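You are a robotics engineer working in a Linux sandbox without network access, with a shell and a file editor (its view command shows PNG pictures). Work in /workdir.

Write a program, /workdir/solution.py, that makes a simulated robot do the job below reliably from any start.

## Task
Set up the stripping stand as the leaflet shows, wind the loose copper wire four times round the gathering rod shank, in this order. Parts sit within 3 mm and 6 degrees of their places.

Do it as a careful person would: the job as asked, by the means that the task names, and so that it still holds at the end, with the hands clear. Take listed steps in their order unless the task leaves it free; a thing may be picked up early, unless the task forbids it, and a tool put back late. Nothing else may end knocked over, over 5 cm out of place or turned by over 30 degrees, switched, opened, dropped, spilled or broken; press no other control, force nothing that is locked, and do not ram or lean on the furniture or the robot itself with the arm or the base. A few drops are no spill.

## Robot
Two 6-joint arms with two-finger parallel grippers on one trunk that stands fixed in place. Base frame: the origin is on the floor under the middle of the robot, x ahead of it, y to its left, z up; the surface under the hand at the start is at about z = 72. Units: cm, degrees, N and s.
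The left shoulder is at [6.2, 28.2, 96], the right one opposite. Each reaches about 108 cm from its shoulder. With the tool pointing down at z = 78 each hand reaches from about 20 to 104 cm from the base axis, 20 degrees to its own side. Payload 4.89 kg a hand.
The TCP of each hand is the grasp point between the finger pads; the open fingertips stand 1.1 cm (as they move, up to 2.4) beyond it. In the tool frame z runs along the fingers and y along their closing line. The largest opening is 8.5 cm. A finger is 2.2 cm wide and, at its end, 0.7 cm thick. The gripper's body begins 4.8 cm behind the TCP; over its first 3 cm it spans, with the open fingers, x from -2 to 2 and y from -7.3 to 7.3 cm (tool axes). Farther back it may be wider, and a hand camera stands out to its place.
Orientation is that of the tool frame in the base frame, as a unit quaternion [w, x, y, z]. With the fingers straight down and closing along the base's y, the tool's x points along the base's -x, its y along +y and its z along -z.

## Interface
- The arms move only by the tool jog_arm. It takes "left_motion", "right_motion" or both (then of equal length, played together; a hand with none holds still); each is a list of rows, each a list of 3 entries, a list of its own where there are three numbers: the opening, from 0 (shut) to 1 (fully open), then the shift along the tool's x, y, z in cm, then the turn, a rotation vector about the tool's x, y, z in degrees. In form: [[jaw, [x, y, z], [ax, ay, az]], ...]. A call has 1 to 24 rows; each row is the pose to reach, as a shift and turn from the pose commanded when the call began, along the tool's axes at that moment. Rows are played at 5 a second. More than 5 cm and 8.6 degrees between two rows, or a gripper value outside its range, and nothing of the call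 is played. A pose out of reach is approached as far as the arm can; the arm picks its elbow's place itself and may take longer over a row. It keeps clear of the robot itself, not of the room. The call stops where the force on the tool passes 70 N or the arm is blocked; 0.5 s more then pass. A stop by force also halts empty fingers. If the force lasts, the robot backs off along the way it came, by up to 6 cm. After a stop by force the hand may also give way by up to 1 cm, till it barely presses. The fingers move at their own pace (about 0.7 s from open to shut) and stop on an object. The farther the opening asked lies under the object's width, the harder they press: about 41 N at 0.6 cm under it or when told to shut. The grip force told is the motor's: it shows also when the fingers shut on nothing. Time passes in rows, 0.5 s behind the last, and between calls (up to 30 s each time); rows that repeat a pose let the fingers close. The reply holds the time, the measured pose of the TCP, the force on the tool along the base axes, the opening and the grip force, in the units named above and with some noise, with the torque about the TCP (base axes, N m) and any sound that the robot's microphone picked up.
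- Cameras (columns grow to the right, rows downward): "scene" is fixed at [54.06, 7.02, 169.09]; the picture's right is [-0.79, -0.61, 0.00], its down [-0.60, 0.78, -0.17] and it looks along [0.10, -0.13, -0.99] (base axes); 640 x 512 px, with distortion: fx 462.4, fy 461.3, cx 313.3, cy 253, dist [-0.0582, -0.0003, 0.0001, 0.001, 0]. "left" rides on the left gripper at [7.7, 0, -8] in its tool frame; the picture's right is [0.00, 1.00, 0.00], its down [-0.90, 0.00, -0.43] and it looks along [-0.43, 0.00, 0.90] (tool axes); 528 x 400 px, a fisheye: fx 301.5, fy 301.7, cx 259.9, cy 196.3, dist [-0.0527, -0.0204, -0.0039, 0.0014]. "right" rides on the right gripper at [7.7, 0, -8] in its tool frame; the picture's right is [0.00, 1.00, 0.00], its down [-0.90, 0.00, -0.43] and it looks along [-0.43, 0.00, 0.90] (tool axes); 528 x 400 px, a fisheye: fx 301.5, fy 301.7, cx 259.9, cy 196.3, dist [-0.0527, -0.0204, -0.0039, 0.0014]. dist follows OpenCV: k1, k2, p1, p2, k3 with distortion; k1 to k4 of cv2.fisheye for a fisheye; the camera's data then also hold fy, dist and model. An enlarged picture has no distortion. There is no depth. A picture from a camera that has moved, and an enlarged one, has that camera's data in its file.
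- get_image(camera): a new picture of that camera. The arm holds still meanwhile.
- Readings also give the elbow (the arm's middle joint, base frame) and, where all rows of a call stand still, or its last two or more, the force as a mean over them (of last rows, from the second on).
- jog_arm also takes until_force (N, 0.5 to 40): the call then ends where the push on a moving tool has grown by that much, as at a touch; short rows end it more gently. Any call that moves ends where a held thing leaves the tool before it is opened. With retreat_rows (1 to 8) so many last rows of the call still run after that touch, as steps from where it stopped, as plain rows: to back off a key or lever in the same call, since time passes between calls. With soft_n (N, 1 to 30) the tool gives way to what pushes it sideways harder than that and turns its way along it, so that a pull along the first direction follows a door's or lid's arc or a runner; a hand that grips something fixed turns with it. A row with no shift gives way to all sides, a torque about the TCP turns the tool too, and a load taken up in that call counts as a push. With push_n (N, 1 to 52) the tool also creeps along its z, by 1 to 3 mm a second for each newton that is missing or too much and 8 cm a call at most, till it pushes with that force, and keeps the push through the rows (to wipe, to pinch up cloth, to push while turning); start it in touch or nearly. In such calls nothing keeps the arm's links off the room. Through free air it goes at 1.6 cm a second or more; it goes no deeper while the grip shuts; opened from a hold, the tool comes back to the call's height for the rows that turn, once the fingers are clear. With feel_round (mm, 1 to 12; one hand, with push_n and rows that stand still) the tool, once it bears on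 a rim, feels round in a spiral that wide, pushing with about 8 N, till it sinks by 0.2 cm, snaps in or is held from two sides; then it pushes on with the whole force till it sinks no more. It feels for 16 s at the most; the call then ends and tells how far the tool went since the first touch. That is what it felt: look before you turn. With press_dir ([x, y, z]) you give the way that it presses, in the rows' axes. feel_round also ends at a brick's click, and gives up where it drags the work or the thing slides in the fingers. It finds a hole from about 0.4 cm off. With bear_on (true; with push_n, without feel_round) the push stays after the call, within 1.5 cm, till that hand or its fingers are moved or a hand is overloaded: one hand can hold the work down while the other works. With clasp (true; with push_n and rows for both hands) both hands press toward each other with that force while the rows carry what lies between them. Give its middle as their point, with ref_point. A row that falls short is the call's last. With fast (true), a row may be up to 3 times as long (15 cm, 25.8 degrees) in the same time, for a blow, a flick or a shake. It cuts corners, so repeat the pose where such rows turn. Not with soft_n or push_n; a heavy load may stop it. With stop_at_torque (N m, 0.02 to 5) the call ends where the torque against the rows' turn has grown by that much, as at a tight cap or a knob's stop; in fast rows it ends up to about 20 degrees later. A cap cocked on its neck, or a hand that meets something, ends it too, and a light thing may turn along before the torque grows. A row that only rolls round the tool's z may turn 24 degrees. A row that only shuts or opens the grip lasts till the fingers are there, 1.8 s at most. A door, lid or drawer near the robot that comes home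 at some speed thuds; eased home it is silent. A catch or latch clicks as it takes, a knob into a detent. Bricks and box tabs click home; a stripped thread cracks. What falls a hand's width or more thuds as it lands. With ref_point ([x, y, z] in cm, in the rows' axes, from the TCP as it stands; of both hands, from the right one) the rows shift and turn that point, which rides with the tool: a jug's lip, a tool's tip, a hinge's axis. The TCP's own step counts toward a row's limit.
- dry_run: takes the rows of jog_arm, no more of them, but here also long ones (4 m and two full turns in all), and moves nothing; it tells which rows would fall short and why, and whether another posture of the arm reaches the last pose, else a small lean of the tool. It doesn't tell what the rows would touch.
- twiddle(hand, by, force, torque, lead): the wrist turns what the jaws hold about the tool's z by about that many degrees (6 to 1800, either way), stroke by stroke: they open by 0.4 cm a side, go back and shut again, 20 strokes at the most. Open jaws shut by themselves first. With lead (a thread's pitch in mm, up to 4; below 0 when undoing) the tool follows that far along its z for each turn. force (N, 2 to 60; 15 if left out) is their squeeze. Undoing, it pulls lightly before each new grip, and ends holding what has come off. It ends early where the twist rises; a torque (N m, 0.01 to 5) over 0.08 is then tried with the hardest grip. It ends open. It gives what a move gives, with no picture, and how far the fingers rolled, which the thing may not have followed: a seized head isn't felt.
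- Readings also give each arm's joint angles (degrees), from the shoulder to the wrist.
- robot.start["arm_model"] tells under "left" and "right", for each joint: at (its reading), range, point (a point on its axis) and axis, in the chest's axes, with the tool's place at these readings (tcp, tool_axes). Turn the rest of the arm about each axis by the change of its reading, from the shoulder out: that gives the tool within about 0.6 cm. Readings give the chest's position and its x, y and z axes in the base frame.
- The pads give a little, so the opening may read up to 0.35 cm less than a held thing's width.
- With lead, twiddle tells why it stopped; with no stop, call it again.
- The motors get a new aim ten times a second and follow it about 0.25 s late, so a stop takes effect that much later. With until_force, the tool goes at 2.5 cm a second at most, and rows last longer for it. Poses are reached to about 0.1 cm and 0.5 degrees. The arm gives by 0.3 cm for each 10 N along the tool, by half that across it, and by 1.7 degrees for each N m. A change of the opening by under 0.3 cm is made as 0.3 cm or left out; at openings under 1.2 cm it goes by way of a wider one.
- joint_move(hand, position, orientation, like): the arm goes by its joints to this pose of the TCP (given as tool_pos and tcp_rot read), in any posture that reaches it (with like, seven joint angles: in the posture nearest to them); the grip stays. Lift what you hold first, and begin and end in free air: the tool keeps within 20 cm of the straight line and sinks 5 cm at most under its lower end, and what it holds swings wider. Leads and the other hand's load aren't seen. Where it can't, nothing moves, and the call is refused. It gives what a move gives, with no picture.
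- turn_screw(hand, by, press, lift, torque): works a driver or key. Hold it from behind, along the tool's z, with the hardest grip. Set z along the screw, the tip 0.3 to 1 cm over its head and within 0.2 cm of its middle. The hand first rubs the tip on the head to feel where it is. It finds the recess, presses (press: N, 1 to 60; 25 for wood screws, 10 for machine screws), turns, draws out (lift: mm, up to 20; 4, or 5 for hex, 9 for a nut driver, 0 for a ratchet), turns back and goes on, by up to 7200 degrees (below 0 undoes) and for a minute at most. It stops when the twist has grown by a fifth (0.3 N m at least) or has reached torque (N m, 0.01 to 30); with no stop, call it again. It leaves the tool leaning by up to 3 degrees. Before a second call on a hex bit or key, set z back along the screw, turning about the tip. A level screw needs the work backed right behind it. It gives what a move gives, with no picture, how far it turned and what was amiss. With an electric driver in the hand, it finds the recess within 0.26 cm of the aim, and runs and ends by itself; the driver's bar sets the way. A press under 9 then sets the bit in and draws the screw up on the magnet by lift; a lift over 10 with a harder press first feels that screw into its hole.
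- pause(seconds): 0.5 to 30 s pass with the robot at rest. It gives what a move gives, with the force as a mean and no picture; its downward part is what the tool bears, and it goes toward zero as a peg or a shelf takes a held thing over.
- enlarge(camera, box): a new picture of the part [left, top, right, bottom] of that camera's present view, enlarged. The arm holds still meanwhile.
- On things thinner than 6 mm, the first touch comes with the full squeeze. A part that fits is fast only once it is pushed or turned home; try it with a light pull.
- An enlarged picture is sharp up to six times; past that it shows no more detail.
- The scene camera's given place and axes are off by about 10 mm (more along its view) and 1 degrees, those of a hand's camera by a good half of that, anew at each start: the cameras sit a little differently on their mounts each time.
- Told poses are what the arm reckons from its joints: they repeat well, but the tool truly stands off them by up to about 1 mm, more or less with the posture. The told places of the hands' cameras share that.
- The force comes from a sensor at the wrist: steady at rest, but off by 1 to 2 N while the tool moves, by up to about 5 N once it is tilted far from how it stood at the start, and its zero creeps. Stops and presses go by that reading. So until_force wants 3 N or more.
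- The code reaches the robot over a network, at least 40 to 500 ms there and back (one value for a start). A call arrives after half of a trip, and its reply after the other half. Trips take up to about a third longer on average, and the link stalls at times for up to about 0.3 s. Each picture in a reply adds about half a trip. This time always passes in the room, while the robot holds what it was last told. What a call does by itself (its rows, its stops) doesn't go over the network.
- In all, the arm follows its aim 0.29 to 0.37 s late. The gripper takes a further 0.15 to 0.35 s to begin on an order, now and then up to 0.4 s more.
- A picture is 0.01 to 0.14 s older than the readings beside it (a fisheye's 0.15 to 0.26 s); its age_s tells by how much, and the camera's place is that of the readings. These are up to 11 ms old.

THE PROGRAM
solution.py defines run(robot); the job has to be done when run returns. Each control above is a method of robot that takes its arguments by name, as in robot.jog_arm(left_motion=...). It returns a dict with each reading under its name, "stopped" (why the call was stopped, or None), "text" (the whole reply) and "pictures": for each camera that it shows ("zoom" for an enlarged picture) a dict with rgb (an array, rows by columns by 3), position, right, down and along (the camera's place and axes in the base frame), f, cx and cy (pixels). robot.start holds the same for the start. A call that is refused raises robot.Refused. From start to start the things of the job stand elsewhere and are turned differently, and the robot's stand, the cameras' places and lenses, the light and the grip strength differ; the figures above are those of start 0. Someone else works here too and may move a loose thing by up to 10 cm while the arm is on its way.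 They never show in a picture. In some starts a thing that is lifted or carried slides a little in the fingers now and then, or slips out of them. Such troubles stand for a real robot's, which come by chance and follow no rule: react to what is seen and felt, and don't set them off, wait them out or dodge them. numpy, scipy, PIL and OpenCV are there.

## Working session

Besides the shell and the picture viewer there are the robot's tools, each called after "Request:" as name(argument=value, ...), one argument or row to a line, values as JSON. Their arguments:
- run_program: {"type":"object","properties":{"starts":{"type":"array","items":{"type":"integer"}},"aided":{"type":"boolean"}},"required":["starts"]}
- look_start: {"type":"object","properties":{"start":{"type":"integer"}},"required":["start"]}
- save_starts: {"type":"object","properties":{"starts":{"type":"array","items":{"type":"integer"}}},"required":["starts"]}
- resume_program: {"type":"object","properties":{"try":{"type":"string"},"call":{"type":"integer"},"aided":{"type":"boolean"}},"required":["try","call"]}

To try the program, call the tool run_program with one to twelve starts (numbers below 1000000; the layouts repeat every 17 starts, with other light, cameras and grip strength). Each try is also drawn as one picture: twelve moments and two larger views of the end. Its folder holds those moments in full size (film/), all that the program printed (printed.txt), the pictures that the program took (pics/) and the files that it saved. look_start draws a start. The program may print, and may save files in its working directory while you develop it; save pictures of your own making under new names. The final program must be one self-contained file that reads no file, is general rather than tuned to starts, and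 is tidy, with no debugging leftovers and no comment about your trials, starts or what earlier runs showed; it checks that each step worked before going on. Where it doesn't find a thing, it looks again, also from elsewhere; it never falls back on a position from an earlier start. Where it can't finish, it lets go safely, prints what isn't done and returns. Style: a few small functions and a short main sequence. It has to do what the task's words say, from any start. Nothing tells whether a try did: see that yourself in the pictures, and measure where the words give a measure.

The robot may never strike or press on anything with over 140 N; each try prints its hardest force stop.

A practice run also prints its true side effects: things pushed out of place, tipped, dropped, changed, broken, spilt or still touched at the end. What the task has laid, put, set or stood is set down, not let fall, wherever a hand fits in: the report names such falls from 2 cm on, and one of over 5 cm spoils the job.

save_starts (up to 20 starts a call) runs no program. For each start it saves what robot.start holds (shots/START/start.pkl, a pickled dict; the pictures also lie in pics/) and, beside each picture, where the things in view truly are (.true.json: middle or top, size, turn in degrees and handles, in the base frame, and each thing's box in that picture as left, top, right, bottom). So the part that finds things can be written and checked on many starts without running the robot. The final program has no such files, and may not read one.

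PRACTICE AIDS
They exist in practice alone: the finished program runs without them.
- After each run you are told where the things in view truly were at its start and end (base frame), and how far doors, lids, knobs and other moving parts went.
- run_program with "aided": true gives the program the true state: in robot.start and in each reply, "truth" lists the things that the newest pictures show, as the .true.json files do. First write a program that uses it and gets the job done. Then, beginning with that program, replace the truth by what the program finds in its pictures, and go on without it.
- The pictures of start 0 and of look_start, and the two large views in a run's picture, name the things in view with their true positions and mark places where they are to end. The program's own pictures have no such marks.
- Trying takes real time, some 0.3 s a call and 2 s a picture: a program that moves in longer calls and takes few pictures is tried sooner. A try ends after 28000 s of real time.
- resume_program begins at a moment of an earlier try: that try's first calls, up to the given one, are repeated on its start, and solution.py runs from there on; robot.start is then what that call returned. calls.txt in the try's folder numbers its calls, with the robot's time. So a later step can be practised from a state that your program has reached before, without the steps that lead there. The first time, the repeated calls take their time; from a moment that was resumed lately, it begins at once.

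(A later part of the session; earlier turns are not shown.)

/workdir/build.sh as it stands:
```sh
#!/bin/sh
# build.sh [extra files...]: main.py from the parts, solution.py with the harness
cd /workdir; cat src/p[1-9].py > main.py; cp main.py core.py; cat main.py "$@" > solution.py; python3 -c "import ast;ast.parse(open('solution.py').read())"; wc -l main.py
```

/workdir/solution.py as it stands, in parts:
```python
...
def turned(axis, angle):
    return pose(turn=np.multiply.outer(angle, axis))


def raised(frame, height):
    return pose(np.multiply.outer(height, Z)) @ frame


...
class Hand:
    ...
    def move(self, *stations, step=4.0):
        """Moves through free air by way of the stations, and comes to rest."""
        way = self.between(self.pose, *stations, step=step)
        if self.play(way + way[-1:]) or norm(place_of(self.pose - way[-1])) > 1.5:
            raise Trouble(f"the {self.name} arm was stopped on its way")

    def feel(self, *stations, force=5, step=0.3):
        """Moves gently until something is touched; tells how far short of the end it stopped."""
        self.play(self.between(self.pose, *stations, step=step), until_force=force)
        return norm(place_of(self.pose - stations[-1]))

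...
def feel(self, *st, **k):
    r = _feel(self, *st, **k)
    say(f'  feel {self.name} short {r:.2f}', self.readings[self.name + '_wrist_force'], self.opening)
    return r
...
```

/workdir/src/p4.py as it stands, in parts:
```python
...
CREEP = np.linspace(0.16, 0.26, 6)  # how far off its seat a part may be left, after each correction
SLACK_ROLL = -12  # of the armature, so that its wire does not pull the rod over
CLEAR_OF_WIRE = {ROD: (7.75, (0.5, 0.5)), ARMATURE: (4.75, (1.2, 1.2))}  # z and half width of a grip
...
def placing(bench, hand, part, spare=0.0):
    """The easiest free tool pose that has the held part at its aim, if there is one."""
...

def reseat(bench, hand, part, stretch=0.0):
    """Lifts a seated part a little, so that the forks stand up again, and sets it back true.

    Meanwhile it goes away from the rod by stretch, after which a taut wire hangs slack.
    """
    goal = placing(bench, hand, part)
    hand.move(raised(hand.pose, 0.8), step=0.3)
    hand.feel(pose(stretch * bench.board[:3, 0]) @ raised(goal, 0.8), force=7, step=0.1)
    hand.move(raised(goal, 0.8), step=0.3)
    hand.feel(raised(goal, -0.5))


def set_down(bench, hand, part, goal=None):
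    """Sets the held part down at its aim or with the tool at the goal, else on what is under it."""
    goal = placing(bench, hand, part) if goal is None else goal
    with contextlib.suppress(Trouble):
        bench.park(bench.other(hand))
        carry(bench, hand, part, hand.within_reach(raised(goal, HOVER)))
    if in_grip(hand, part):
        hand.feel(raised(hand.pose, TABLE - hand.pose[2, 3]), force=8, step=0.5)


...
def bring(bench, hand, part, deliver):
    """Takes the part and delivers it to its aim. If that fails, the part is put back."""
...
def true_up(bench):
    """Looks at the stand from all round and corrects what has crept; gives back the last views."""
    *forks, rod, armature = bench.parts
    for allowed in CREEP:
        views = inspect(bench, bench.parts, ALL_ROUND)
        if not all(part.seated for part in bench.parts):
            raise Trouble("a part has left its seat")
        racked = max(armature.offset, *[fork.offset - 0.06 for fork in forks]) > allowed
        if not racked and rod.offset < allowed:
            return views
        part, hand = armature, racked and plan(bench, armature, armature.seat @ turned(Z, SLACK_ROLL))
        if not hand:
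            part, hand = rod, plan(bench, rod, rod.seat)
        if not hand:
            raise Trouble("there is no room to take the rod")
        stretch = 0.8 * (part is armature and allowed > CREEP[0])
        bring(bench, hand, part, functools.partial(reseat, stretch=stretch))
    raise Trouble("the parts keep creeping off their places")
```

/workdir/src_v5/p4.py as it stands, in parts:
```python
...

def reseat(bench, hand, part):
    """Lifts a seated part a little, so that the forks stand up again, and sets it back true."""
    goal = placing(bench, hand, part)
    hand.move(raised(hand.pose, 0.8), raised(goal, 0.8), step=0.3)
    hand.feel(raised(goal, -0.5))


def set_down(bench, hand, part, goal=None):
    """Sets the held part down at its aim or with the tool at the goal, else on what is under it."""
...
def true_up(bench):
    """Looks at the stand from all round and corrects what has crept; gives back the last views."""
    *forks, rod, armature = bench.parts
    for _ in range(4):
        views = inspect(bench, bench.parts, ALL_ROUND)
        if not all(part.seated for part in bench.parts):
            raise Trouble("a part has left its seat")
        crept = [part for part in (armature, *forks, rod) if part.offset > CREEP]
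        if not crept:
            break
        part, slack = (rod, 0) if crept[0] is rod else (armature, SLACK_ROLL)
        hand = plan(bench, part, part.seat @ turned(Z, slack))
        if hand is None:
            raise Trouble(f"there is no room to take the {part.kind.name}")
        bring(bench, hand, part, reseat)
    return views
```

```bash
cd /workdir && cat harness.py tmp/snip.py tv.py tp.py tr.py; ls runs/039_start57 runs/040_start62; python3 tv.py 'runs/039_start57/*coil.pkl'
```

```text
# ======== dev harness (never in the final program)
import pickle, time, traceback
np.set_printoptions(precision=2, suppress=True, linewidth=200)
LOG = dict(n=0, truth={}, calls=0, t0=time.time(), fits=0)
def say(*a):
    print(f"[{LOG['calls']}|{LOG['readings']['time_s']:.0f}]", *a, flush=True)
class Spy:
    def __init__(s, robot): s.robot = robot; s.start = robot.start; s.Refused = robot.Refused
    def __getattr__(s, name):
        def call(**k):
            r = getattr(s.robot, name)(**k); LOG['calls'] += 1
            if r.get('truth'): LOG['truth'] = r['truth']
            if 'pictures' in r and r['pictures']: LOG['pic_truth'] = r.get('truth')
            extra = [x for x in r['text'].split('\n') if any(w in x.lower() for w in ('sound', 'thud', 'click', 'fell short', 'falls short', 'reach'))]
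            if name == 'jog_arm' and (extra or r['stopped'] and 'until_force' not in k): say('   !', (r['stopped'] or '')[:110], [x[:140] for x in extra])
            if 'push_n' in k: say('   push:', r['stopped'], r['text'][:200].replace('\n', ' | ') if 'feel_round' in k else '', r['left_tool_pos' if 'left_motion' in k else 'right_tool_pos'])
            return r
        return call
_view = View.__init__
def view_init(self, picture, camera, mount):
    _view(self, picture, camera, mount); LOG['n'] += 1; self.n = LOG['n']; self.truth = LOG.get('pic_truth'); self.picture = {k: v for k, v in picture.items()}
View.__init__ = view_init
NAMES = {'fork': 'stand fork', 'rod': 'gathering rod', 'armature': 'scorched armature', 'fork block': 'slotted block', 'rod block': 'rod block'}
def versus(kind, T, views):
    c = [t for v in views[::-1] for t in (v.truth or []) if t['name'] == NAMES.get(kind.name)]
    if not c: return ''
    t = min(c, key=lambda t: norm(place_of(T) - t['centre']))
    return f"err {place_of(T) - t['centre']} true yaw {t.get('yaw')} tilt {t.get('tilt')}"
def dump(tag, views, **k):
    LOG['fits'] += 1
    pickle.dump(dict(views=[(v.picture, v.camera, v.mount, v.truth) for v in views], **k), open(f"f{LOG['fits']:03d}_{tag}.pkl", 'wb'))
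    return LOG['fits']
_search, _refine = search, refine
def search(kind, views, *a, **k):
    global refine
    refine = _refine
    T, s = _search(kind, views, *a, **k)
    refine = spy_refine
    n = dump('search', views, kind=kind.name, a=a, k=k, T=T) if len(kind.rests) > 1 else ''
    if len(kind.rests) > 1 and (a or LOG['calls'] > 45 or s < .45): say(f'search{n}', kind.name, f'{s:.2f}', place_of(T), 'z', T[:3, 2], versus(kind, T, views))
    return T, s
def spy_refine(kind, guess, views, spread, about=None, span=(-99, 99)):
    T, s = _refine(kind, guess, views, spread, about, span)
    n = dump('refine', views, kind=kind.name, guess=guess, spread=spread, about=about, span=span, T=T)
    say(f'  fit{n}', kind.name, s, 'moved', place_of(T - guess), turn_of(T @ inv(guess)).round(1), versus(kind, T, views))
    return T, s
refine = spy_refine
_plan = plan
def plan(bench, part, aim):
    t = time.time(); hand = _plan(bench, part, aim)
    if hand is None: say('no plan'); return None
    a, b = hand.posture(part.pose @ part.hold), hand.posture(placing(bench, hand, part))
    say('plan', hand.name, f'w {part.width} pick yaw {a[3]:.0f} lean {a[4].round()} place yaw {b[3]:.0f} lean {b[4].round()} {time.time() - t:.1f}s')
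    return hand
_feel = Hand.feel
def feel(self, *st, **k):
    r = _feel(self, *st, **k)
    say(f'  feel {self.name} short {r:.2f}', self.readings[self.name + '_wrist_force'], self.opening)
    return r
Hand.feel = feel
_bench = Bench.__init__
def bench_init(self, robot):
    _bench(self, robot); LOG['readings'] = self.hands[0].readings; LOG['bench'] = self
Bench.__init__ = bench_init
def save_state(bench):
    pickle.dump(dict(board=bench.board, mounts=[h.mount for h in bench.hands], blocks=[b.pose for b in bench.blocks], parts=[(p.pose, p.seat, p.seated) for p in bench.parts], sweep=bench.sweep), open(f"state_{LOG['calls']}.pkl", 'wb'))
_seat, _wind, _persist = seat, wind, persist
def seat(bench, part):
    save_state(bench); say('===== seat', part.kind.name); _seat(bench, part)
def wind(bench):
    save_state(bench); say('===== wind'); LOG['winds'] = LOG.get('winds', 0) + 1
    if LOG['winds'] > 3: raise SystemError('dev: enough')
    _wind(bench)
def persist(bench, step, tries): return _persist(bench, step, min(tries, 12))
def restore(robot, state):
    robot.start = robot.pause(seconds=0.5)
    bench = Bench(robot); bench.board = state['board']
    for h, m in zip(bench.hands, state['mounts']): h.mount = m
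    bench.blocks = [Thing(k, p) for k, p in zip((FORK_BLOCK, ROD_BLOCK), state['blocks'])]
    for k, (p, s, d) in zip((FORK, FORK, ROD, ARMATURE), state['parts']):
        bench.parts.append(Thing(k, p, s)); bench.parts[-1].seated = d
    return bench
_run = run
def run(robot):
    try:
        _run(Spy(robot))
    except Exception:
        print(traceback.format_exc()[-300:])
    say('end', f"real {time.time() - LOG['t0']:.0f}s", 'pictures', LOG['n'])
_say = say
def say(*a):
    s = ' '.join(map(str, a))
    (LOG.get('f') or LOG.setdefault('f', open('log.txt', 'w'))).write(f"[{LOG['calls']}|{LOG['readings']['time_s']:.0f}] {s}\n"); LOG['f'].flush()
    if LOG.get('loud') or s.startswith(('end', '*')) or s.startswith('   !') and 'it sank' not in s: _say(s[:200])
def true_offsets(bench, views):
    t = [x for v in views[::-1] for x in v.truth or []]
    out = []
    for p in bench.parts:
        c = [np.array(x['centre']) - place_of(p.seat) for x in t if x['name'] == NAMES[p.kind.name]]
        out.append(min(c, key=norm)[:2].round(2).tolist() if c else None)
    return out
_inspect = inspect
def inspect(bench, parts, directions, **k):
    global refine
    if len(parts) > 1: refine = _refine
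    V = _inspect(bench, parts, directions, **k)
    refine = spy_refine
    if len(parts) > 1:
        pickle.dump(dict(board=bench.board, mounts=[h.mount for h in bench.hands], blocks=[b.pose for b in bench.blocks], parts=[(p.pose, p.seat, p.seated) for p in bench.parts], sweep=bench.sweep), open(f"state_{LOG['calls']}.pkl", 'wb'))
        say('* seen', *['%.2f,%.2f' % tuple(place_of(p.pose - p.seat)[:2]) + '!' * (not p.seated) for p in parts], *(['true'] + ['%.2f,%.2f' % tuple(t or (9, 9)) for t in true_offsets(bench, V)[2:]] if V[0].truth else []))
    return V
_trace = trace_wire
def trace_wire(bench, views):
    n = dump('wire', views, board=bench.board, parts=[p.pose for p in bench.parts], seats=[p.seat for p in bench.parts], sweep=bench.sweep)
    run, sweeps = _trace(bench, views)
    say(f'* trace{n} len {len(run) / 4} sweep {sweeps[0]:.0f}..{sweeps[-1]:.0f} tip', transform(inv(bench.parts[2].seat), run[-1:])[0].round(1))
    return run, sweeps
_pinch = pinch
def pinch(bench, run):
    hand, i = _pinch(bench, run); p = hand.posture(hand.pose)
    say(f'  pinch {hand.name} {(len(run) - i) / 4} from tip, yaw {p[3]:.0f} lean {p[4].round()}')
    return hand, i
_holds_wire = holds_wire
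def holds_wire(bench, hand):
    look = hand.look; V = []
    hand.look = lambda *a: V.append(look(*a)) or V[-1]
    ok = _holds_wire(bench, hand); del hand.look
    tip = place_of(hand.pose @ pose(2.4 * Z))
    dump('held', V, tip=tip, rod=bench.parts[2].seat, sweep=bench.sweep, tool=hand.pose)
    say('  held', ok, round(bench.sweep), np.round(tip - place_of(bench.parts[2].seat), 1), hand.posture(hand.pose)[4].round(), hand.readings[hand.name + '_wrist_force'])
    return ok
_draw_off = draw_off
def draw_off(bench, hand, start, loose, *a):
    r = _draw_off(bench, hand, start, loose, *a); say(f'* drawn start {start:.0f} loose {loose:.1f} ->', np.round(r, 1), hand.readings[hand.name + '_wrist_force']); return r
def closeups(bench):
    rod = place_of(bench.parts[2].seat)
    dump('coil', [v for hand in bench.hands for v in bench.views(hand, rod + 2 * Z, 4.5, [(100, 35), (160, 35)], 22)])
_restore = restore
def restore(robot, state):
    bench = _restore(robot, state); bench.sweep = state.get('sweep', 0.0); return bench
_run0 = _run
def _run(robot):
    try:
        _run0(robot)
    finally:
        closeups(LOG['bench']); LOG['bench'].park()
from devlib import *
import sys
ims=[]
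for g in sys.argv[1:]:
    for f in sorted(glob.glob(g)):
        d=load(f); ims+=[cv2.resize(draw(v,[]),(400,400),interpolation=cv2.INTER_AREA) for v in d['V']]
sheet(ims,'tmp/a.png',4)
# tp.py rundir call call ... : sheet of the program's pictures at those calls (or a-b ranges); 'last' = last 8
import sys,glob,re,cv2,numpy as np
d=sys.argv[1]
calls=[int(l.split()[0]) for l in open(d+'/calls.txt') if 'enlarge' in l]
pics=sorted(glob.glob(d+'/pics/*_zoom.png'),key=lambda f:int(re.findall(r'(\d+)_zoom',f)[0]))
print(len(calls),len(pics))
want=[]
for a in sys.argv[2:]:
    if a=='last': want+=calls[-8:]
    else:
        lo,hi=map(int,(a.split('-')*2)[:2]); want+=[c for c in calls if lo<=c<=hi]
ims=[]
for c in want:
    im=cv2.resize(cv2.imread(pics[calls.index(c)]),(500,500),interpolation=cv2.INTER_AREA); cv2.putText(im,str(c),(5,20),0,.7,(0,255,255),2); ims.append(im)
n=3; ims+=[0*ims[0]]*(-len(ims)%n)
cv2.imwrite('tmp/a.png',np.vstack([np.hstack(ims[i:i+n]) for i in range(0,len(ims),n)]))
from devlib import *
import sys
for f in sorted(glob.glob(sys.argv[1]+'/*held.pkl')+glob.glob(sys.argv[1]+'/*coil.pkl')+glob.glob(sys.argv[1]+'/*wire.pkl')):
    d=pickle.load(open(f,'rb')); t=[x for v in d['views'] for x in (v[3] or [])]
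    o=[]
    for n in ('gathering rod','scorched armature'):
        c=[x for x in t if x['name']==n]
        o.append((c[0]['centre'],c[0].get('tilt')) if c else None)
    print(f.split('/')[-1],round(d.get('sweep',0)),*o)
runs/039_start57:
calls.txt
f001_wire.pkl
f002_wire.pkl
f003_held.pkl
f004_held.pkl
f005_held.pkl
f006_held.pkl
f007_held.pkl
f008_held.pkl
f009_held.pkl
f010_refine.pkl
f011_refine.pkl
f012_wire.pkl
f013_coil.pkl
film
film.png
log.txt
pics
printed.txt
solution.py
state_102.pkl
state_134.pkl
state_165.pkl
state_2.pkl
state_22.pkl
state_51.pkl

runs/040_start62:
calls.txt
f001_refine.pkl
f002_refine.pkl
f003_refine.pkl
f004_refine.pkl
f005_refine.pkl
f006_refine.pkl
f007_refine.pkl
f008_refine.pkl
f009_refine.pkl
f010_refine.pkl
f011_wire.pkl
f012_coil.pkl
film
film.png
log.txt
pics
printed.txt
solution.py
state_121.pkl
state_153.pkl
state_186.pkl
state_2.pkl
state_207.pkl
state_228.pkl
state_23.pkl
state_261.pkl
state_293.pkl
state_326.pkl
state_358.pkl
state_56.pkl
state_88.pkl
```

```bash
cd /workdir && python3 tv.py 'runs/039_start57/*coil.pkl' 'runs/040_start62/*coil.pkl' 'runs/033_start53/*coil.pkl'; cat runs/040_start62/log.txt | grep -v fit | head -70
```

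```text
[2|669] ===== wind
[23|720] * seen 0.06,0.12 0.16,-0.05 0.29,-0.25 -0.17,-0.20 true 0.30,-0.24 -0.10,-0.22
[23|720] plan right w 2.4 pick yaw 90 lean [  0. -14.   0.] place yaw 90 lean [ 0. -3.  0.] 0.0s
[28|734]   feel right short 0.06 [-0.1, 1.1, -0.8] 4.43
[31|738]   feel right short 0.08 [-0.4, 0.4, -3.2] 2.33
[33|741]   feel right short 0.56 [-1.0, -0.4, -1.7] 2.33
[56|796] * seen 0.09,-0.02 0.16,-0.04 0.27,-0.19 -0.13,-0.12 true 0.30,-0.14 -0.10,-0.12
[56|796] plan right w 1.0 pick yaw 15 lean [ 2.  2. -0.] place yaw 15 lean [ 0.  0. -0.] 0.0s
[60|808]   feel right short 0.05 [0.2, 0.0, 0.2] 2.08
[63|813]   feel right short 0.09 [1.4, 0.2, -1.7] 0.99
[65|816]   feel right short 0.48 [0.3, 0.5, 0.2] 0.99
[88|870] * seen 0.13,0.09 0.12,-0.05 0.35,-0.01 -0.15,-0.18 true 0.30,0.06 -0.10,-0.22
[88|870] plan right w 2.4 pick yaw 89 lean [ -0. -15.   0.] place yaw 90 lean [ 0. -3.  0.] 0.0s
[93|884]   feel right short 0.03 [-0.1, 0.9, -0.7] 4.4
[96|890]   feel right short 0.39 [-1.1, 0.5, -3.9] 2.36
[98|893]   feel right short 0.56 [-0.2, 0.6, -3.0] 2.33
[121|948] * seen -0.01,-0.05 0.08,-0.00 0.26,-0.21 -0.15,-0.06 true 0.20,-0.24 -0.10,-0.12
[121|948] plan right w 1.0 pick yaw 15 lean [ 2.  2. -0.] place yaw 15 lean [ 0.  0. -0.] 0.0s
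[125|960]   feel right short 0.07 [0.1, 0.3, -0.1] 2.08
[128|965]   feel right short 0.02 [1.2, 0.9, -1.5] 0.99
[130|968]   feel right short 0.44 [1.1, 0.4, -0.3] 0.99
[153|1022] * seen 0.09,-0.04 0.08,-0.08 0.27,-0.14 -0.15,-0.23 true 0.30,-0.14 -0.10,-0.22
[153|1022] plan right w 2.4 pick yaw 89 lean [  0. -15.   0.] place yaw 90 lean [ 0. -3.  0.] 0.0s
[158|1037]   feel right short 0.07 [-0.4, 0.4, -1.0] 4.37
[161|1043]   feel right short 0.38 [-1.8, 0.2, -4.2] 2.33
[163|1046]   feel right short 0.44 [0.6, 0.0, -2.2] 2.33
[186|1102] * seen 0.04,-0.05 0.08,0.00 0.23,-0.21 -0.07,-0.12 true 0.20,-0.24 -0.00,-0.12
[186|1102] plan right w 1.0 pick yaw 15 lean [ 2.  2. -0.] place yaw 15 lean [ 0.  0. -0.] 0.0s
[190|1113]   feel right short 0.03 [-0.1, 0.4, 0.0] 2.11
[193|1118]   feel right short 0.04 [1.0, 0.0, -0.1] 0.99
[195|1120]   feel right short 1.33 [1.1, 0.3, 0.9] 0.99
[207|1143] ===== wind
[228|1195] * seen 0.02,-0.00 0.09,-0.02 0.27,-0.14 -0.19,-0.17 true 0.30,-0.14 -0.10,-0.22
[228|1195] plan right w 2.4 pick yaw 90 lean [  0. -15.   0.] place yaw 90 lean [ 0. -3.  0.] 0.0s
[233|1210]   feel right short 0.06 [0.2, 0.7, -0.3] 4.4
[236|1215]   feel right short 0.04 [-0.3, 0.0, -3.7] 2.33
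[238|1218]   feel right short 0.56 [-0.3, 0.3, -1.9] 2.33
[261|1273] * seen 0.08,-0.05 0.19,0.03 0.25,-0.21 -0.05,-0.02 true 0.30,-0.14 -0.00,-0.02
[261|1273] plan right w 1.0 pick yaw 15 lean [ 2.  2. -0.] place yaw 15 lean [ 0.  0. -0.] 0.0s
[265|1285]   feel right short 0.04 [0.0, 0.1, -0.4] 2.17
[268|1290]   feel right short 0.07 [0.9, -0.2, -1.7] 0.99
[270|1293]   feel right short 0.55 [0.4, 0.5, -0.2] 0.99
[293|1347] * seen 0.09,-0.04 0.15,-0.06 0.28,-0.17 -0.18,-0.22 true 0.30,-0.14 -0.10,-0.22
[293|1347] plan right w 2.4 pick yaw 89 lean [ -0. -15.   0.] place yaw 90 lean [ 0. -3.  0.] 0.0s
[298|1361]   feel right short 0.02 [-0.3, 1.1, -0.6] 4.43
[301|1367]   feel right short 0.39 [-1.1, 0.9, -3.3] 2.33
[303|1371]   feel right short 0.55 [-0.1, 0.4, -2.1] 2.33
[326|1426] * seen 0.04,-0.05 0.06,-0.03 0.23,-0.23 -0.10,-0.09 true 0.20,-0.24 -0.10,-0.12
[326|1426] plan right w 1.0 pick yaw 17 lean [ 2.  2. -0.] place yaw 15 lean [ 0.  0. -0.] 0.0s
[330|1438]   feel right short 0.02 [0.3, -0.5, -0.1] 2.08
[333|1443]   feel right short 0.06 [0.7, 0.3, -1.6] 0.96
[335|1446]   feel right short 0.50 [0.0, 0.1, 0.5] 0.96
[358|1500] * seen 0.05,-0.04 0.00,-0.03 0.09,-0.06 -0.17,-0.16 true 0.10,-0.04 -0.10,-0.22
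[358|1500] * trace11 len 2.0 sweep 1546..1569 tip [-1.4  1.7  5.2]
[369|1538] end real 712s pictures 106
```

View /workdir/tmp/a.png

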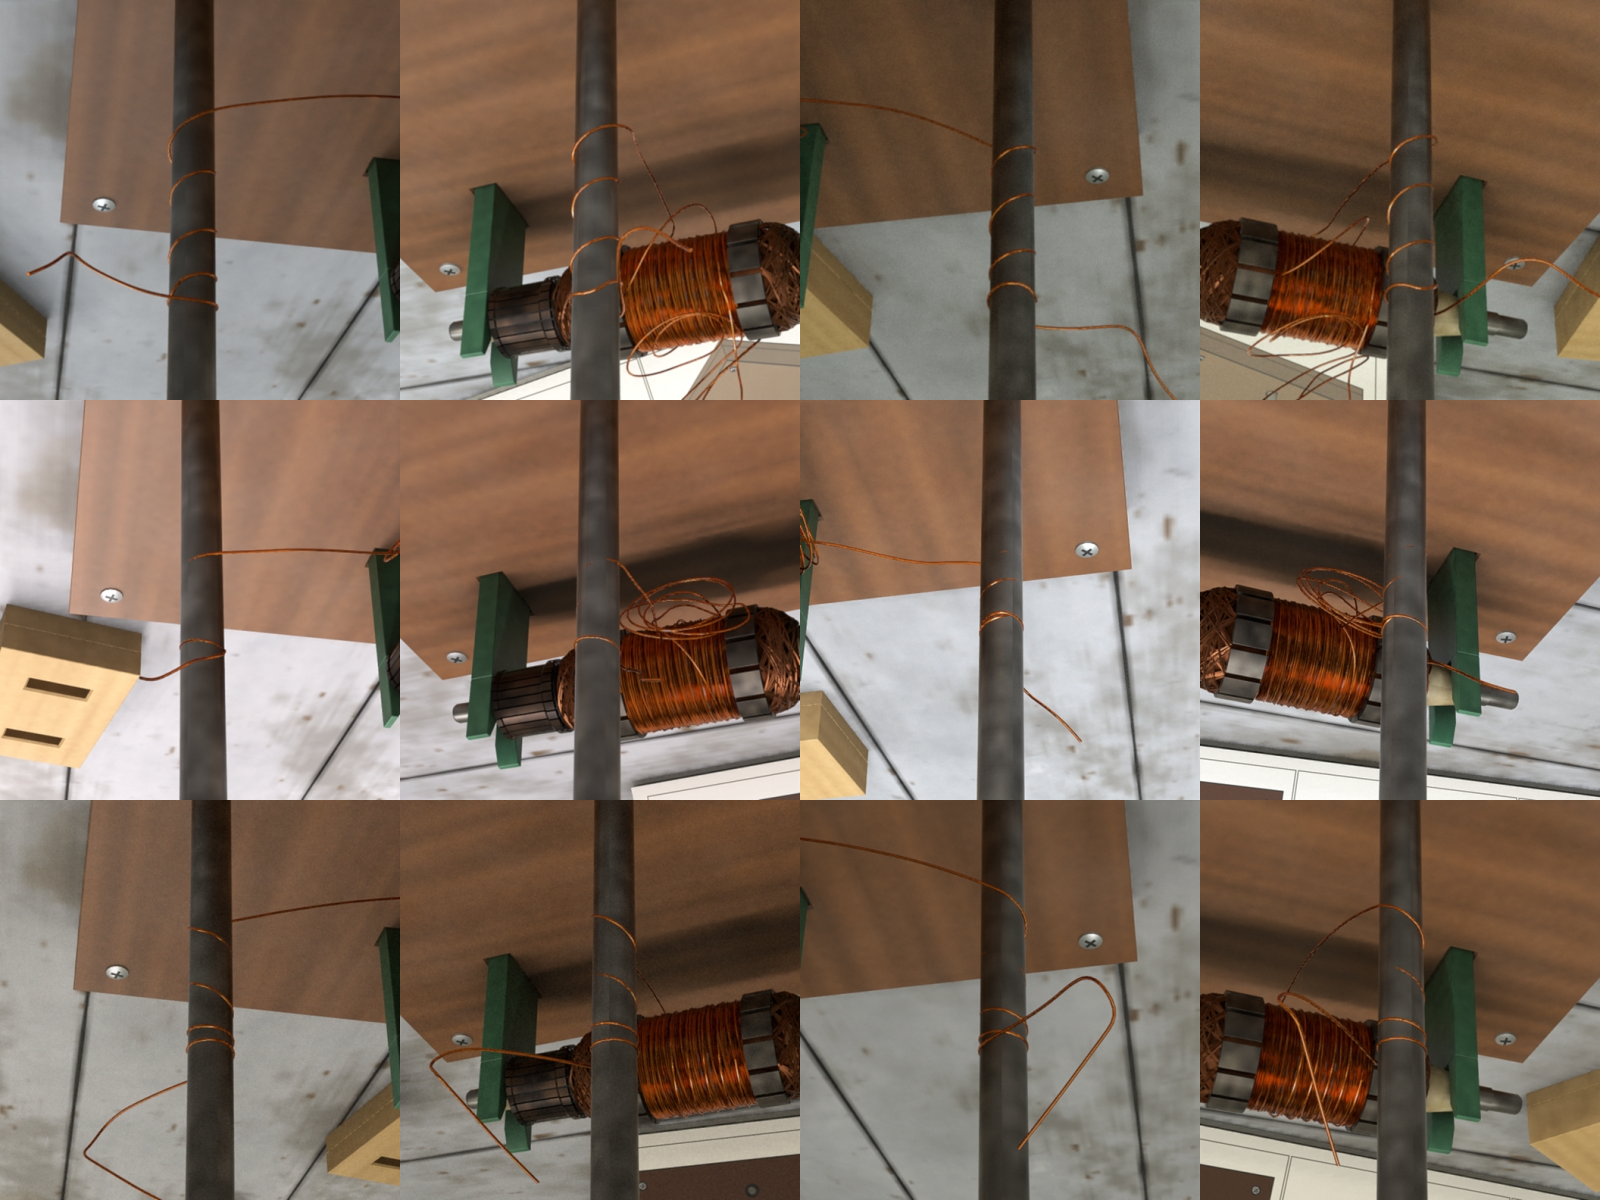

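```bash
cd /workdir && cat ed.py devw.sh tmp/snip2.py && cp -r src src_v7 && python3 - <<'E'
import re
p='src/p4.py'; s=open(p).read()
old=s[s.index('def reseat('):s.index('def set_down(')]
new='''def reseat(bench, hand, part):
    """Lifts a seated part a little, so that the forks stand up again, and sets it back true."""
    goal = placing(bench, hand, part)
    hand.move(raised(hand.pose, 0.8), raised(goal, 0.8), step=0.3)
    hand.feel(raised(goal, -0.5))


'''
s=s.replace(old,new)
s=s.replace("SLACK_ROLL = -12  # of the armature, so that its wire does not pull the rod over","SLACK_ROLLS = (-12, -24, -36, -36, -36, -36)  # of the armature, so that its wire does not pull the rod over")
s=s.replace("for allowed in CREEP:","for allowed, roll in zip(CREEP, SLACK_ROLLS):").replace("turned(Z, SLACK_ROLL))","turned(Z, roll))")
s=s.replace('''        stretch = 0.8 * (part is armature and allowed > CREEP[0])
        bring(bench, hand, part, functools.partial(reseat, stretch=stretch))
''','''        bring(bench, hand, part, reseat)
''')
open(p,'w').write(s)
E
diff src_v6/p4.py src/p4.py; ls runs/037_start62/*.pkl | grep state; tail -30 solution.py | cut -c1-200
```

```text
def sub(p,a,b,new):
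    s=open(p).read(); i=s.index(a); j=s.index(b,i) if b else len(s); open(p,'w').write(s[:i]+new+s[j:])
def rep(p,a,new):
    s=open(p).read(); assert s.count(a)==1,(a,s.count(a)); open(p,'w').write(s.replace(a,new))
#!/bin/sh
# devw.sh snippet.py run_glob : embeds every state of the matching runs; here(robot) restores the one that fits the resumed time
cd /workdir; python3 - "$2" > tmp/state.py <<'P'
import sys,glob,pickle,re
S=[]
for d in glob.glob(sys.argv[1]):
    for f in glob.glob(d+'/state_*.pkl'):
        n=int(re.findall(r'(\d+)\.pkl',f)[0])
        if n>90:
            t=[l for l in open(d+'/log.txt') if l.startswith(f'[{n}|')][-1].split(']')[0].split('|')[1]
            S.append((float(t),pickle.load(open(f,'rb')),f))
print('STATES = pickle.loads(%r)' % pickle.dumps(S))
print('''def here(robot):
    bench = restore(robot, STATES[0][1]); t = robot.start['time_s']
    s = min(STATES, key=lambda s: abs(s[0] + 1 - t)); print(s[2], s[0], t)
    return restore(robot, s[1])''')
P
./build.sh harness.py tmp/state.py "$1"
def _run(robot):
    bench = here(robot)
    try:
        persist(bench, set_up_and_wind, 2); print('wound')
    finally:
        closeups(bench); bench.park()
39,41c39,40
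<             home = tool((50, 36 * hand.side, 104), -20 * hand.side)
<             if norm(place_of(hand.pose - home)) > 1:
<                 hand.travel(home, self.boxes())
---
>             if norm(place_of(hand.pose - hand.home)) > 1:
>                 hand.travel(hand.home, self.boxes())
123c122,123
< SLACK_ROLL = -12  # of the armature, so that its wire does not pull the rod over
---
> SLACK_ROLLS = (-12, -24, -36, -36, -36, -36)  # of the armature, so that its wire does not pull the rod over
> CLEAR_OF_WIRE = {ROD: (7.75, (0.5, 0.5)), ARMATURE: (4.75, (1.2, 1.2))}  # z and half width of a grip
132c132
<     tilts = range(48, 133, 6) if kind is ARMATURE else range(0, 121, 6)
---
>     tilts = range(60 * (kind is ARMATURE), 121, 6)
135,136c135,136
<     width = 2 * kind.half[(roll % 180 == 0).astype(int)]
<     grip = kind.half[2] if kind is ROD and part.seated else kind.grip  # over the coil
---
>     grip, half = CLEAR_OF_WIRE[kind] if part.seated else (kind.grip, kind.half)
>     width = 2 * np.array(half)[(roll % 180 == 0).astype(int)]
138c138
<     by_edges = width > 2 * kind.half[1]
---
>     by_edges = width > 2 * half[1]
152a153
>     margin = -0.25 if part.seated else margin  # the forks give way
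378c379
<     for allowed in CREEP:
---
>     for allowed, roll in zip(CREEP, SLACK_ROLLS):
385c386
<         part, hand = armature, racked and plan(bench, armature, armature.seat @ turned(Z, SLACK_ROLL))
---
>         part, hand = armature, racked and plan(bench, armature, armature.seat @ turned(Z, roll))
runs/037_start62/state_129.pkl
runs/037_start62/state_159.pkl
runs/037_start62/state_190.pkl
runs/037_start62/state_2.pkl
runs/037_start62/state_220.pkl
runs/037_start62/state_23.pkl
runs/037_start62/state_250.pkl
runs/037_start62/state_270.pkl
runs/037_start62/state_291.pkl
runs/037_start62/state_321.pkl
runs/037_start62/state_352.pkl
runs/037_start62/state_382.pkl
runs/037_start62/state_412.pkl
runs/037_start62/state_442.pkl
runs/037_start62/state_98.pkl
    return hand, i
_holds_wire = holds_wire
def holds_wire(bench, hand):
    look = hand.look; V = []
    hand.look = lambda *a: V.append(look(*a)) or V[-1]
    ok = _holds_wire(bench, hand); del hand.look
    tip = place_of(hand.pose @ pose(2.4 * Z))
    dump('held', V, tip=tip, rod=bench.parts[2].seat, sweep=bench.sweep, tool=hand.pose)
    say('  held', ok, round(bench.sweep), np.round(tip - place_of(bench.parts[2].seat), 1), hand.posture(hand.pose)[4].round(), hand.readings[hand.name + '_wrist_force'])
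    return ok
_draw_off = draw_off
def draw_off(bench, hand, start, loose, *a):
    r = _draw_off(bench, hand, start, loose, *a); say(f'* drawn start {start:.0f} loose {loose:.1f} ->', np.round(r, 1), hand.readings[hand.name + '_wrist_force']); return r
def closeups(bench):
    rod = place_of(bench.parts[2].seat)
    dump('coil', [v for hand in bench.hands for v in bench.views(hand, rod + 2 * Z, 4.5, [(100, 35), (160, 35)], 22)])
_restore = restore
def restore(robot, state):
    bench = _restore(robot, state); bench.sweep = state.get('sweep', 0.0); return bench
STATES = pickle.loads(b'\x80\x04\x95[\x12\x00\x00\x00\x00\x00\x00]\x94(G@w\xa0\x00\x00\x00\x00\x00}\x94(\x8c\x05board\x94\x8c\x16numpy._core.multiarray\x94\x8c\x0c_reconstruct\x94\x93\x94\x8c\x05numpy
def here(robot):
    bench = restore(robot, STATES[0][1]); t = robot.start['time_s']
    s = min(STATES, key=lambda s: abs(s[0] + 1 - t)); print(s[2], s[0], t)
    return restore(robot, s[1])
def _run(robot):
    bench = here(robot)
    try:
        persist(bench, set_up_and_wind, 2); print('wound')
    finally:
        closeups(bench); bench.park()
```

```bash
cd /workdir && ./devw.sh tmp/snip2.py 'runs/037_start62'
```

```text
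1141 main.py
```

Request:
resume_program(
  try="runs/037_start62",
  call=244,
  aided=true,
)

```text
start 62: the program ran to its end; ended at 1585 s after 387 calls; force stops 0; side effects: none; picture: runs/041_start62/film.png
truly, at the start (base frame, cm): stand fork middle [75.4, -22.7, 77.2], turned -101.0 degrees; stand fork middle [74.5, -27.6, 77.2], turned -101.0 degrees; gathering rod middle [95.1, 20.4, 80.5], turned -88.0 degrees; scorched armature middle [74.5, 11.9, 73.8], turned 48.0 degrees; loose copper wire middle [72.4, 10.3, 73.6]; gathering rod shank top [95.1, 20.4, 80.5], turned -88.0 degrees; slotted block middle [75.0, -25.2, 73.1], turned -101.0 degrees
truly, at the end (base frame, cm): stand fork middle [87.3, 0.9, 77.0], turned -90.0 degrees; stand fork middle [87.3, -11.0, 77.0], turned -90.0 degrees; gathering rod middle [79.0, -4.2, 80.6], turned -87.0 degrees; scorched armature middle [87.2, -4.8, 79.6], turned -90.0 degrees; loose copper wire middle [83.6, -3.9, 80.2]; gathering rod shank top [79.0, -4.2, 80.6], turned -29.0 degrees; slotted block middle [75.1, -25.3, 73.1], turned -102.0 degrees
runs/037_start62/state_98.pkl 667.0 667.9
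[23|720] * seen 0.06,0.12 0.15,-0.05 0.29,-0.26 -0.17,-0.20 true 0.30,-0.24 -0.10,-0.22
[54|794] * seen 0.08,-0.03 0.13,-0.01 0.28,-0.21 -0.08,-0.02 true 0.30,-0.14 -0.00,-0.02
[84|865] * seen 0.12,0.01 0.13,-0.02 0.29,-0.13 -0.14,-0.15 true 0.30,-0.04 -0.10,-0.12
[115|940] * seen 0.12,-0.03 0.08,-0.04 0.24,-0.20 -0.11,-0.08 true 0.20,-0.14 -0.10,-0.12
[145|1011] * seen 0.10,-0.03 0.09,-0.03 0.29,-0.05 -0.10,-0.13 true 0.30,-0.04 -0.10,-0.12
[175|1082] * seen 0.08,-0.01 0.11,-0.06 0.28,-0.13 -0.15,-0.18 true 0.30,-0.14 -0.10,-0.22
Trouble: the parts keep creeping off their places.
[215|1173] * seen 0.11,-0.05 0.12,-0.08 0.25,-0.11 -0.14,-0.20 true 0.30,-0.04 -0.10,-0.22
[246|1247] * seen 0.09,-0.02 0.12,-0.00 0.27,-0.14 -0.10,-0.08 true 0.30,-0.14 -0.10,-0.12
[276|1318] * seen 0.10,-0.02 0.12,-0.03 0.28,-0.13 -0.12,-0.12 true 0.30,-0.14 -0.10,-0.12
[306|1389] * seen 0.10,-0.03 0.11,-0.04 0.27,-0.12 -0.13,-0.17 true 0.30,-0.04 -0.10,-0.22
[336|1459] * seen 0.09,-0.03 0.09,-0.06 0.23,-0.15 -0.15,-0.19 true 0.20,-0.14 -0.10,-0.22
[367|1534] * seen 0.06,-0.01 0.16,-0.11 0.29,-0.14 -0.14,-0.18 true 0.30,-0.14 -0.10,-0.22
Trouble: the parts keep creeping off their places.
    def persist(bench, step, tries): return _persist(bench, step, min(tries, 12))
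                                            ~~~~~~~~^^^^^^^^^^^^^^^^^^^^^^^^^^^^^
  File "solution.py", line 1127, in persist
    raise Trouble(f"gave up after {tries} tries")
<run_path>.Trouble: gave up after 2 tries

[387|1585] end real 745s pictures 116
```

```bash
cd /workdir && grep -v fit runs/041_start62/log.txt | head -40; python3 tp.py runs/041_start62 1-23; cp tmp/a.png tmp/b.png;  python3 tp.py runs/041_start62 345-367
```

```text
[2|669] ===== wind
[23|720] * seen 0.06,0.12 0.15,-0.05 0.29,-0.26 -0.17,-0.20 true 0.30,-0.24 -0.10,-0.22
[23|720] plan right w 2.4 pick yaw 90 lean [  0. -15.   0.] place yaw 90 lean [ 0. -3.  0.] 0.0s
[28|734]   feel right short 0.08 [-0.5, 0.7, 0.1] 4.43
[31|740]   feel right short 0.52 [-1.1, -0.2, -0.4] 2.33
[54|794] * seen 0.08,-0.03 0.13,-0.01 0.28,-0.21 -0.08,-0.02 true 0.30,-0.14 -0.00,-0.02
[54|794] plan right w 1.0 pick yaw 17 lean [ 2.  2. -0.] place yaw 15 lean [ 0.  0. -0.] 0.0s
[58|806]   feel right short 0.06 [0.4, 0.0, 0.1] 2.08
[61|811]   feel right short 0.48 [0.7, 0.6, 0.3] 0.99
[84|865] * seen 0.12,0.01 0.13,-0.02 0.29,-0.13 -0.14,-0.15 true 0.30,-0.04 -0.10,-0.12
[84|865] plan right w 2.4 pick yaw 91 lean [  6. -31.   0.] place yaw 90 lean [ 6.  6. -0.] 0.0s
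[89|880]   feel right short 0.09 [-0.1, 1.2, -0.6] 4.4
[92|885]   feel right short 0.82 [0.8, 0.3, -2.5] 2.36
[115|940] * seen 0.12,-0.03 0.08,-0.04 0.24,-0.20 -0.11,-0.08 true 0.20,-0.14 -0.10,-0.12
[115|940] plan right w 1.0 pick yaw 16 lean [ 1.  2. -0.] place yaw 15 lean [ 0.  0. -0.] 0.0s
[119|952]   feel right short 0.09 [0.2, 0.2, -0.2] 2.08
[122|957]   feel right short 0.50 [0.6, 0.4, 0.0] 0.96
[145|1011] * seen 0.10,-0.03 0.09,-0.03 0.29,-0.05 -0.10,-0.13 true 0.30,-0.04 -0.10,-0.12
[145|1011] plan right w 1.0 pick yaw 13 lean [-0.  3.  0.] place yaw 15 lean [ 0.  0. -0.] 0.0s
[149|1022]   feel right short 0.05 [0.3, 0.2, 0.1] 2.11
[152|1028]   feel right short 0.48 [0.3, -0.3, -0.2] 0.99
[175|1082] * seen 0.08,-0.01 0.11,-0.06 0.28,-0.13 -0.15,-0.18 true 0.30,-0.14 -0.10,-0.22
[175|1082] plan right w 1.0 pick yaw 16 lean [ 1.  2. -0.] place yaw 15 lean [ 0.  0. -0.] 0.0s
[179|1093]   feel right short 0.07 [0.7, 0.5, -0.1] 2.11
[182|1099]   feel right short 0.54 [0.6, 0.3, -0.4] 0.96
[194|1121] ===== wind
[215|1173] * seen 0.11,-0.05 0.12,-0.08 0.25,-0.11 -0.14,-0.20 true 0.30,-0.04 -0.10,-0.22
[215|1173] plan right w 2.4 pick yaw 89 lean [  1. -14.   0.] place yaw 90 lean [ 0. -3.  0.] 0.0s
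[220|1187]   feel right short 0.06 [-0.5, 1.1, -1.0] 4.37
[223|1192]   feel right short 0.43 [-0.1, 0.3, -2.6] 2.33
[246|1247] * seen 0.09,-0.02 0.12,-0.00 0.27,-0.14 -0.10,-0.08 true 0.30,-0.14 -0.10,-0.12
[246|1247] plan right w 1.0 pick yaw 16 lean [ 1.  2. -0.] place yaw 15 lean [ 0.  0. -0.] 0.0s
[250|1258]   feel right short 0.03 [-0.3, -0.1, 0.1] 2.11
[253|1264]   feel right short 0.48 [0.3, 0.1, 0.4] 0.96
[276|1318] * seen 0.10,-0.02 0.12,-0.03 0.28,-0.13 -0.12,-0.12 true 0.30,-0.14 -0.10,-0.12
[276|1318] plan right w 1.0 pick yaw 14 lean [ 1.  2. -0.] place yaw 15 lean [ 0.  0. -0.] 0.0s
[280|1329]   feel right short 0.06 [0.1, 0.0, 0.0] 2.08
[283|1335]   feel right short 0.45 [0.8, 0.5, 0.2] 0.96
[306|1389] * seen 0.10,-0.03 0.11,-0.04 0.27,-0.12 -0.13,-0.17 true 0.30,-0.04 -0.10,-0.22
[306|1389] plan right w 1.0 pick yaw 16 lean [ 1.  2. -0.] place yaw 15 lean [ 0.  0. -0.] 0.0s
193 117
193 117
```

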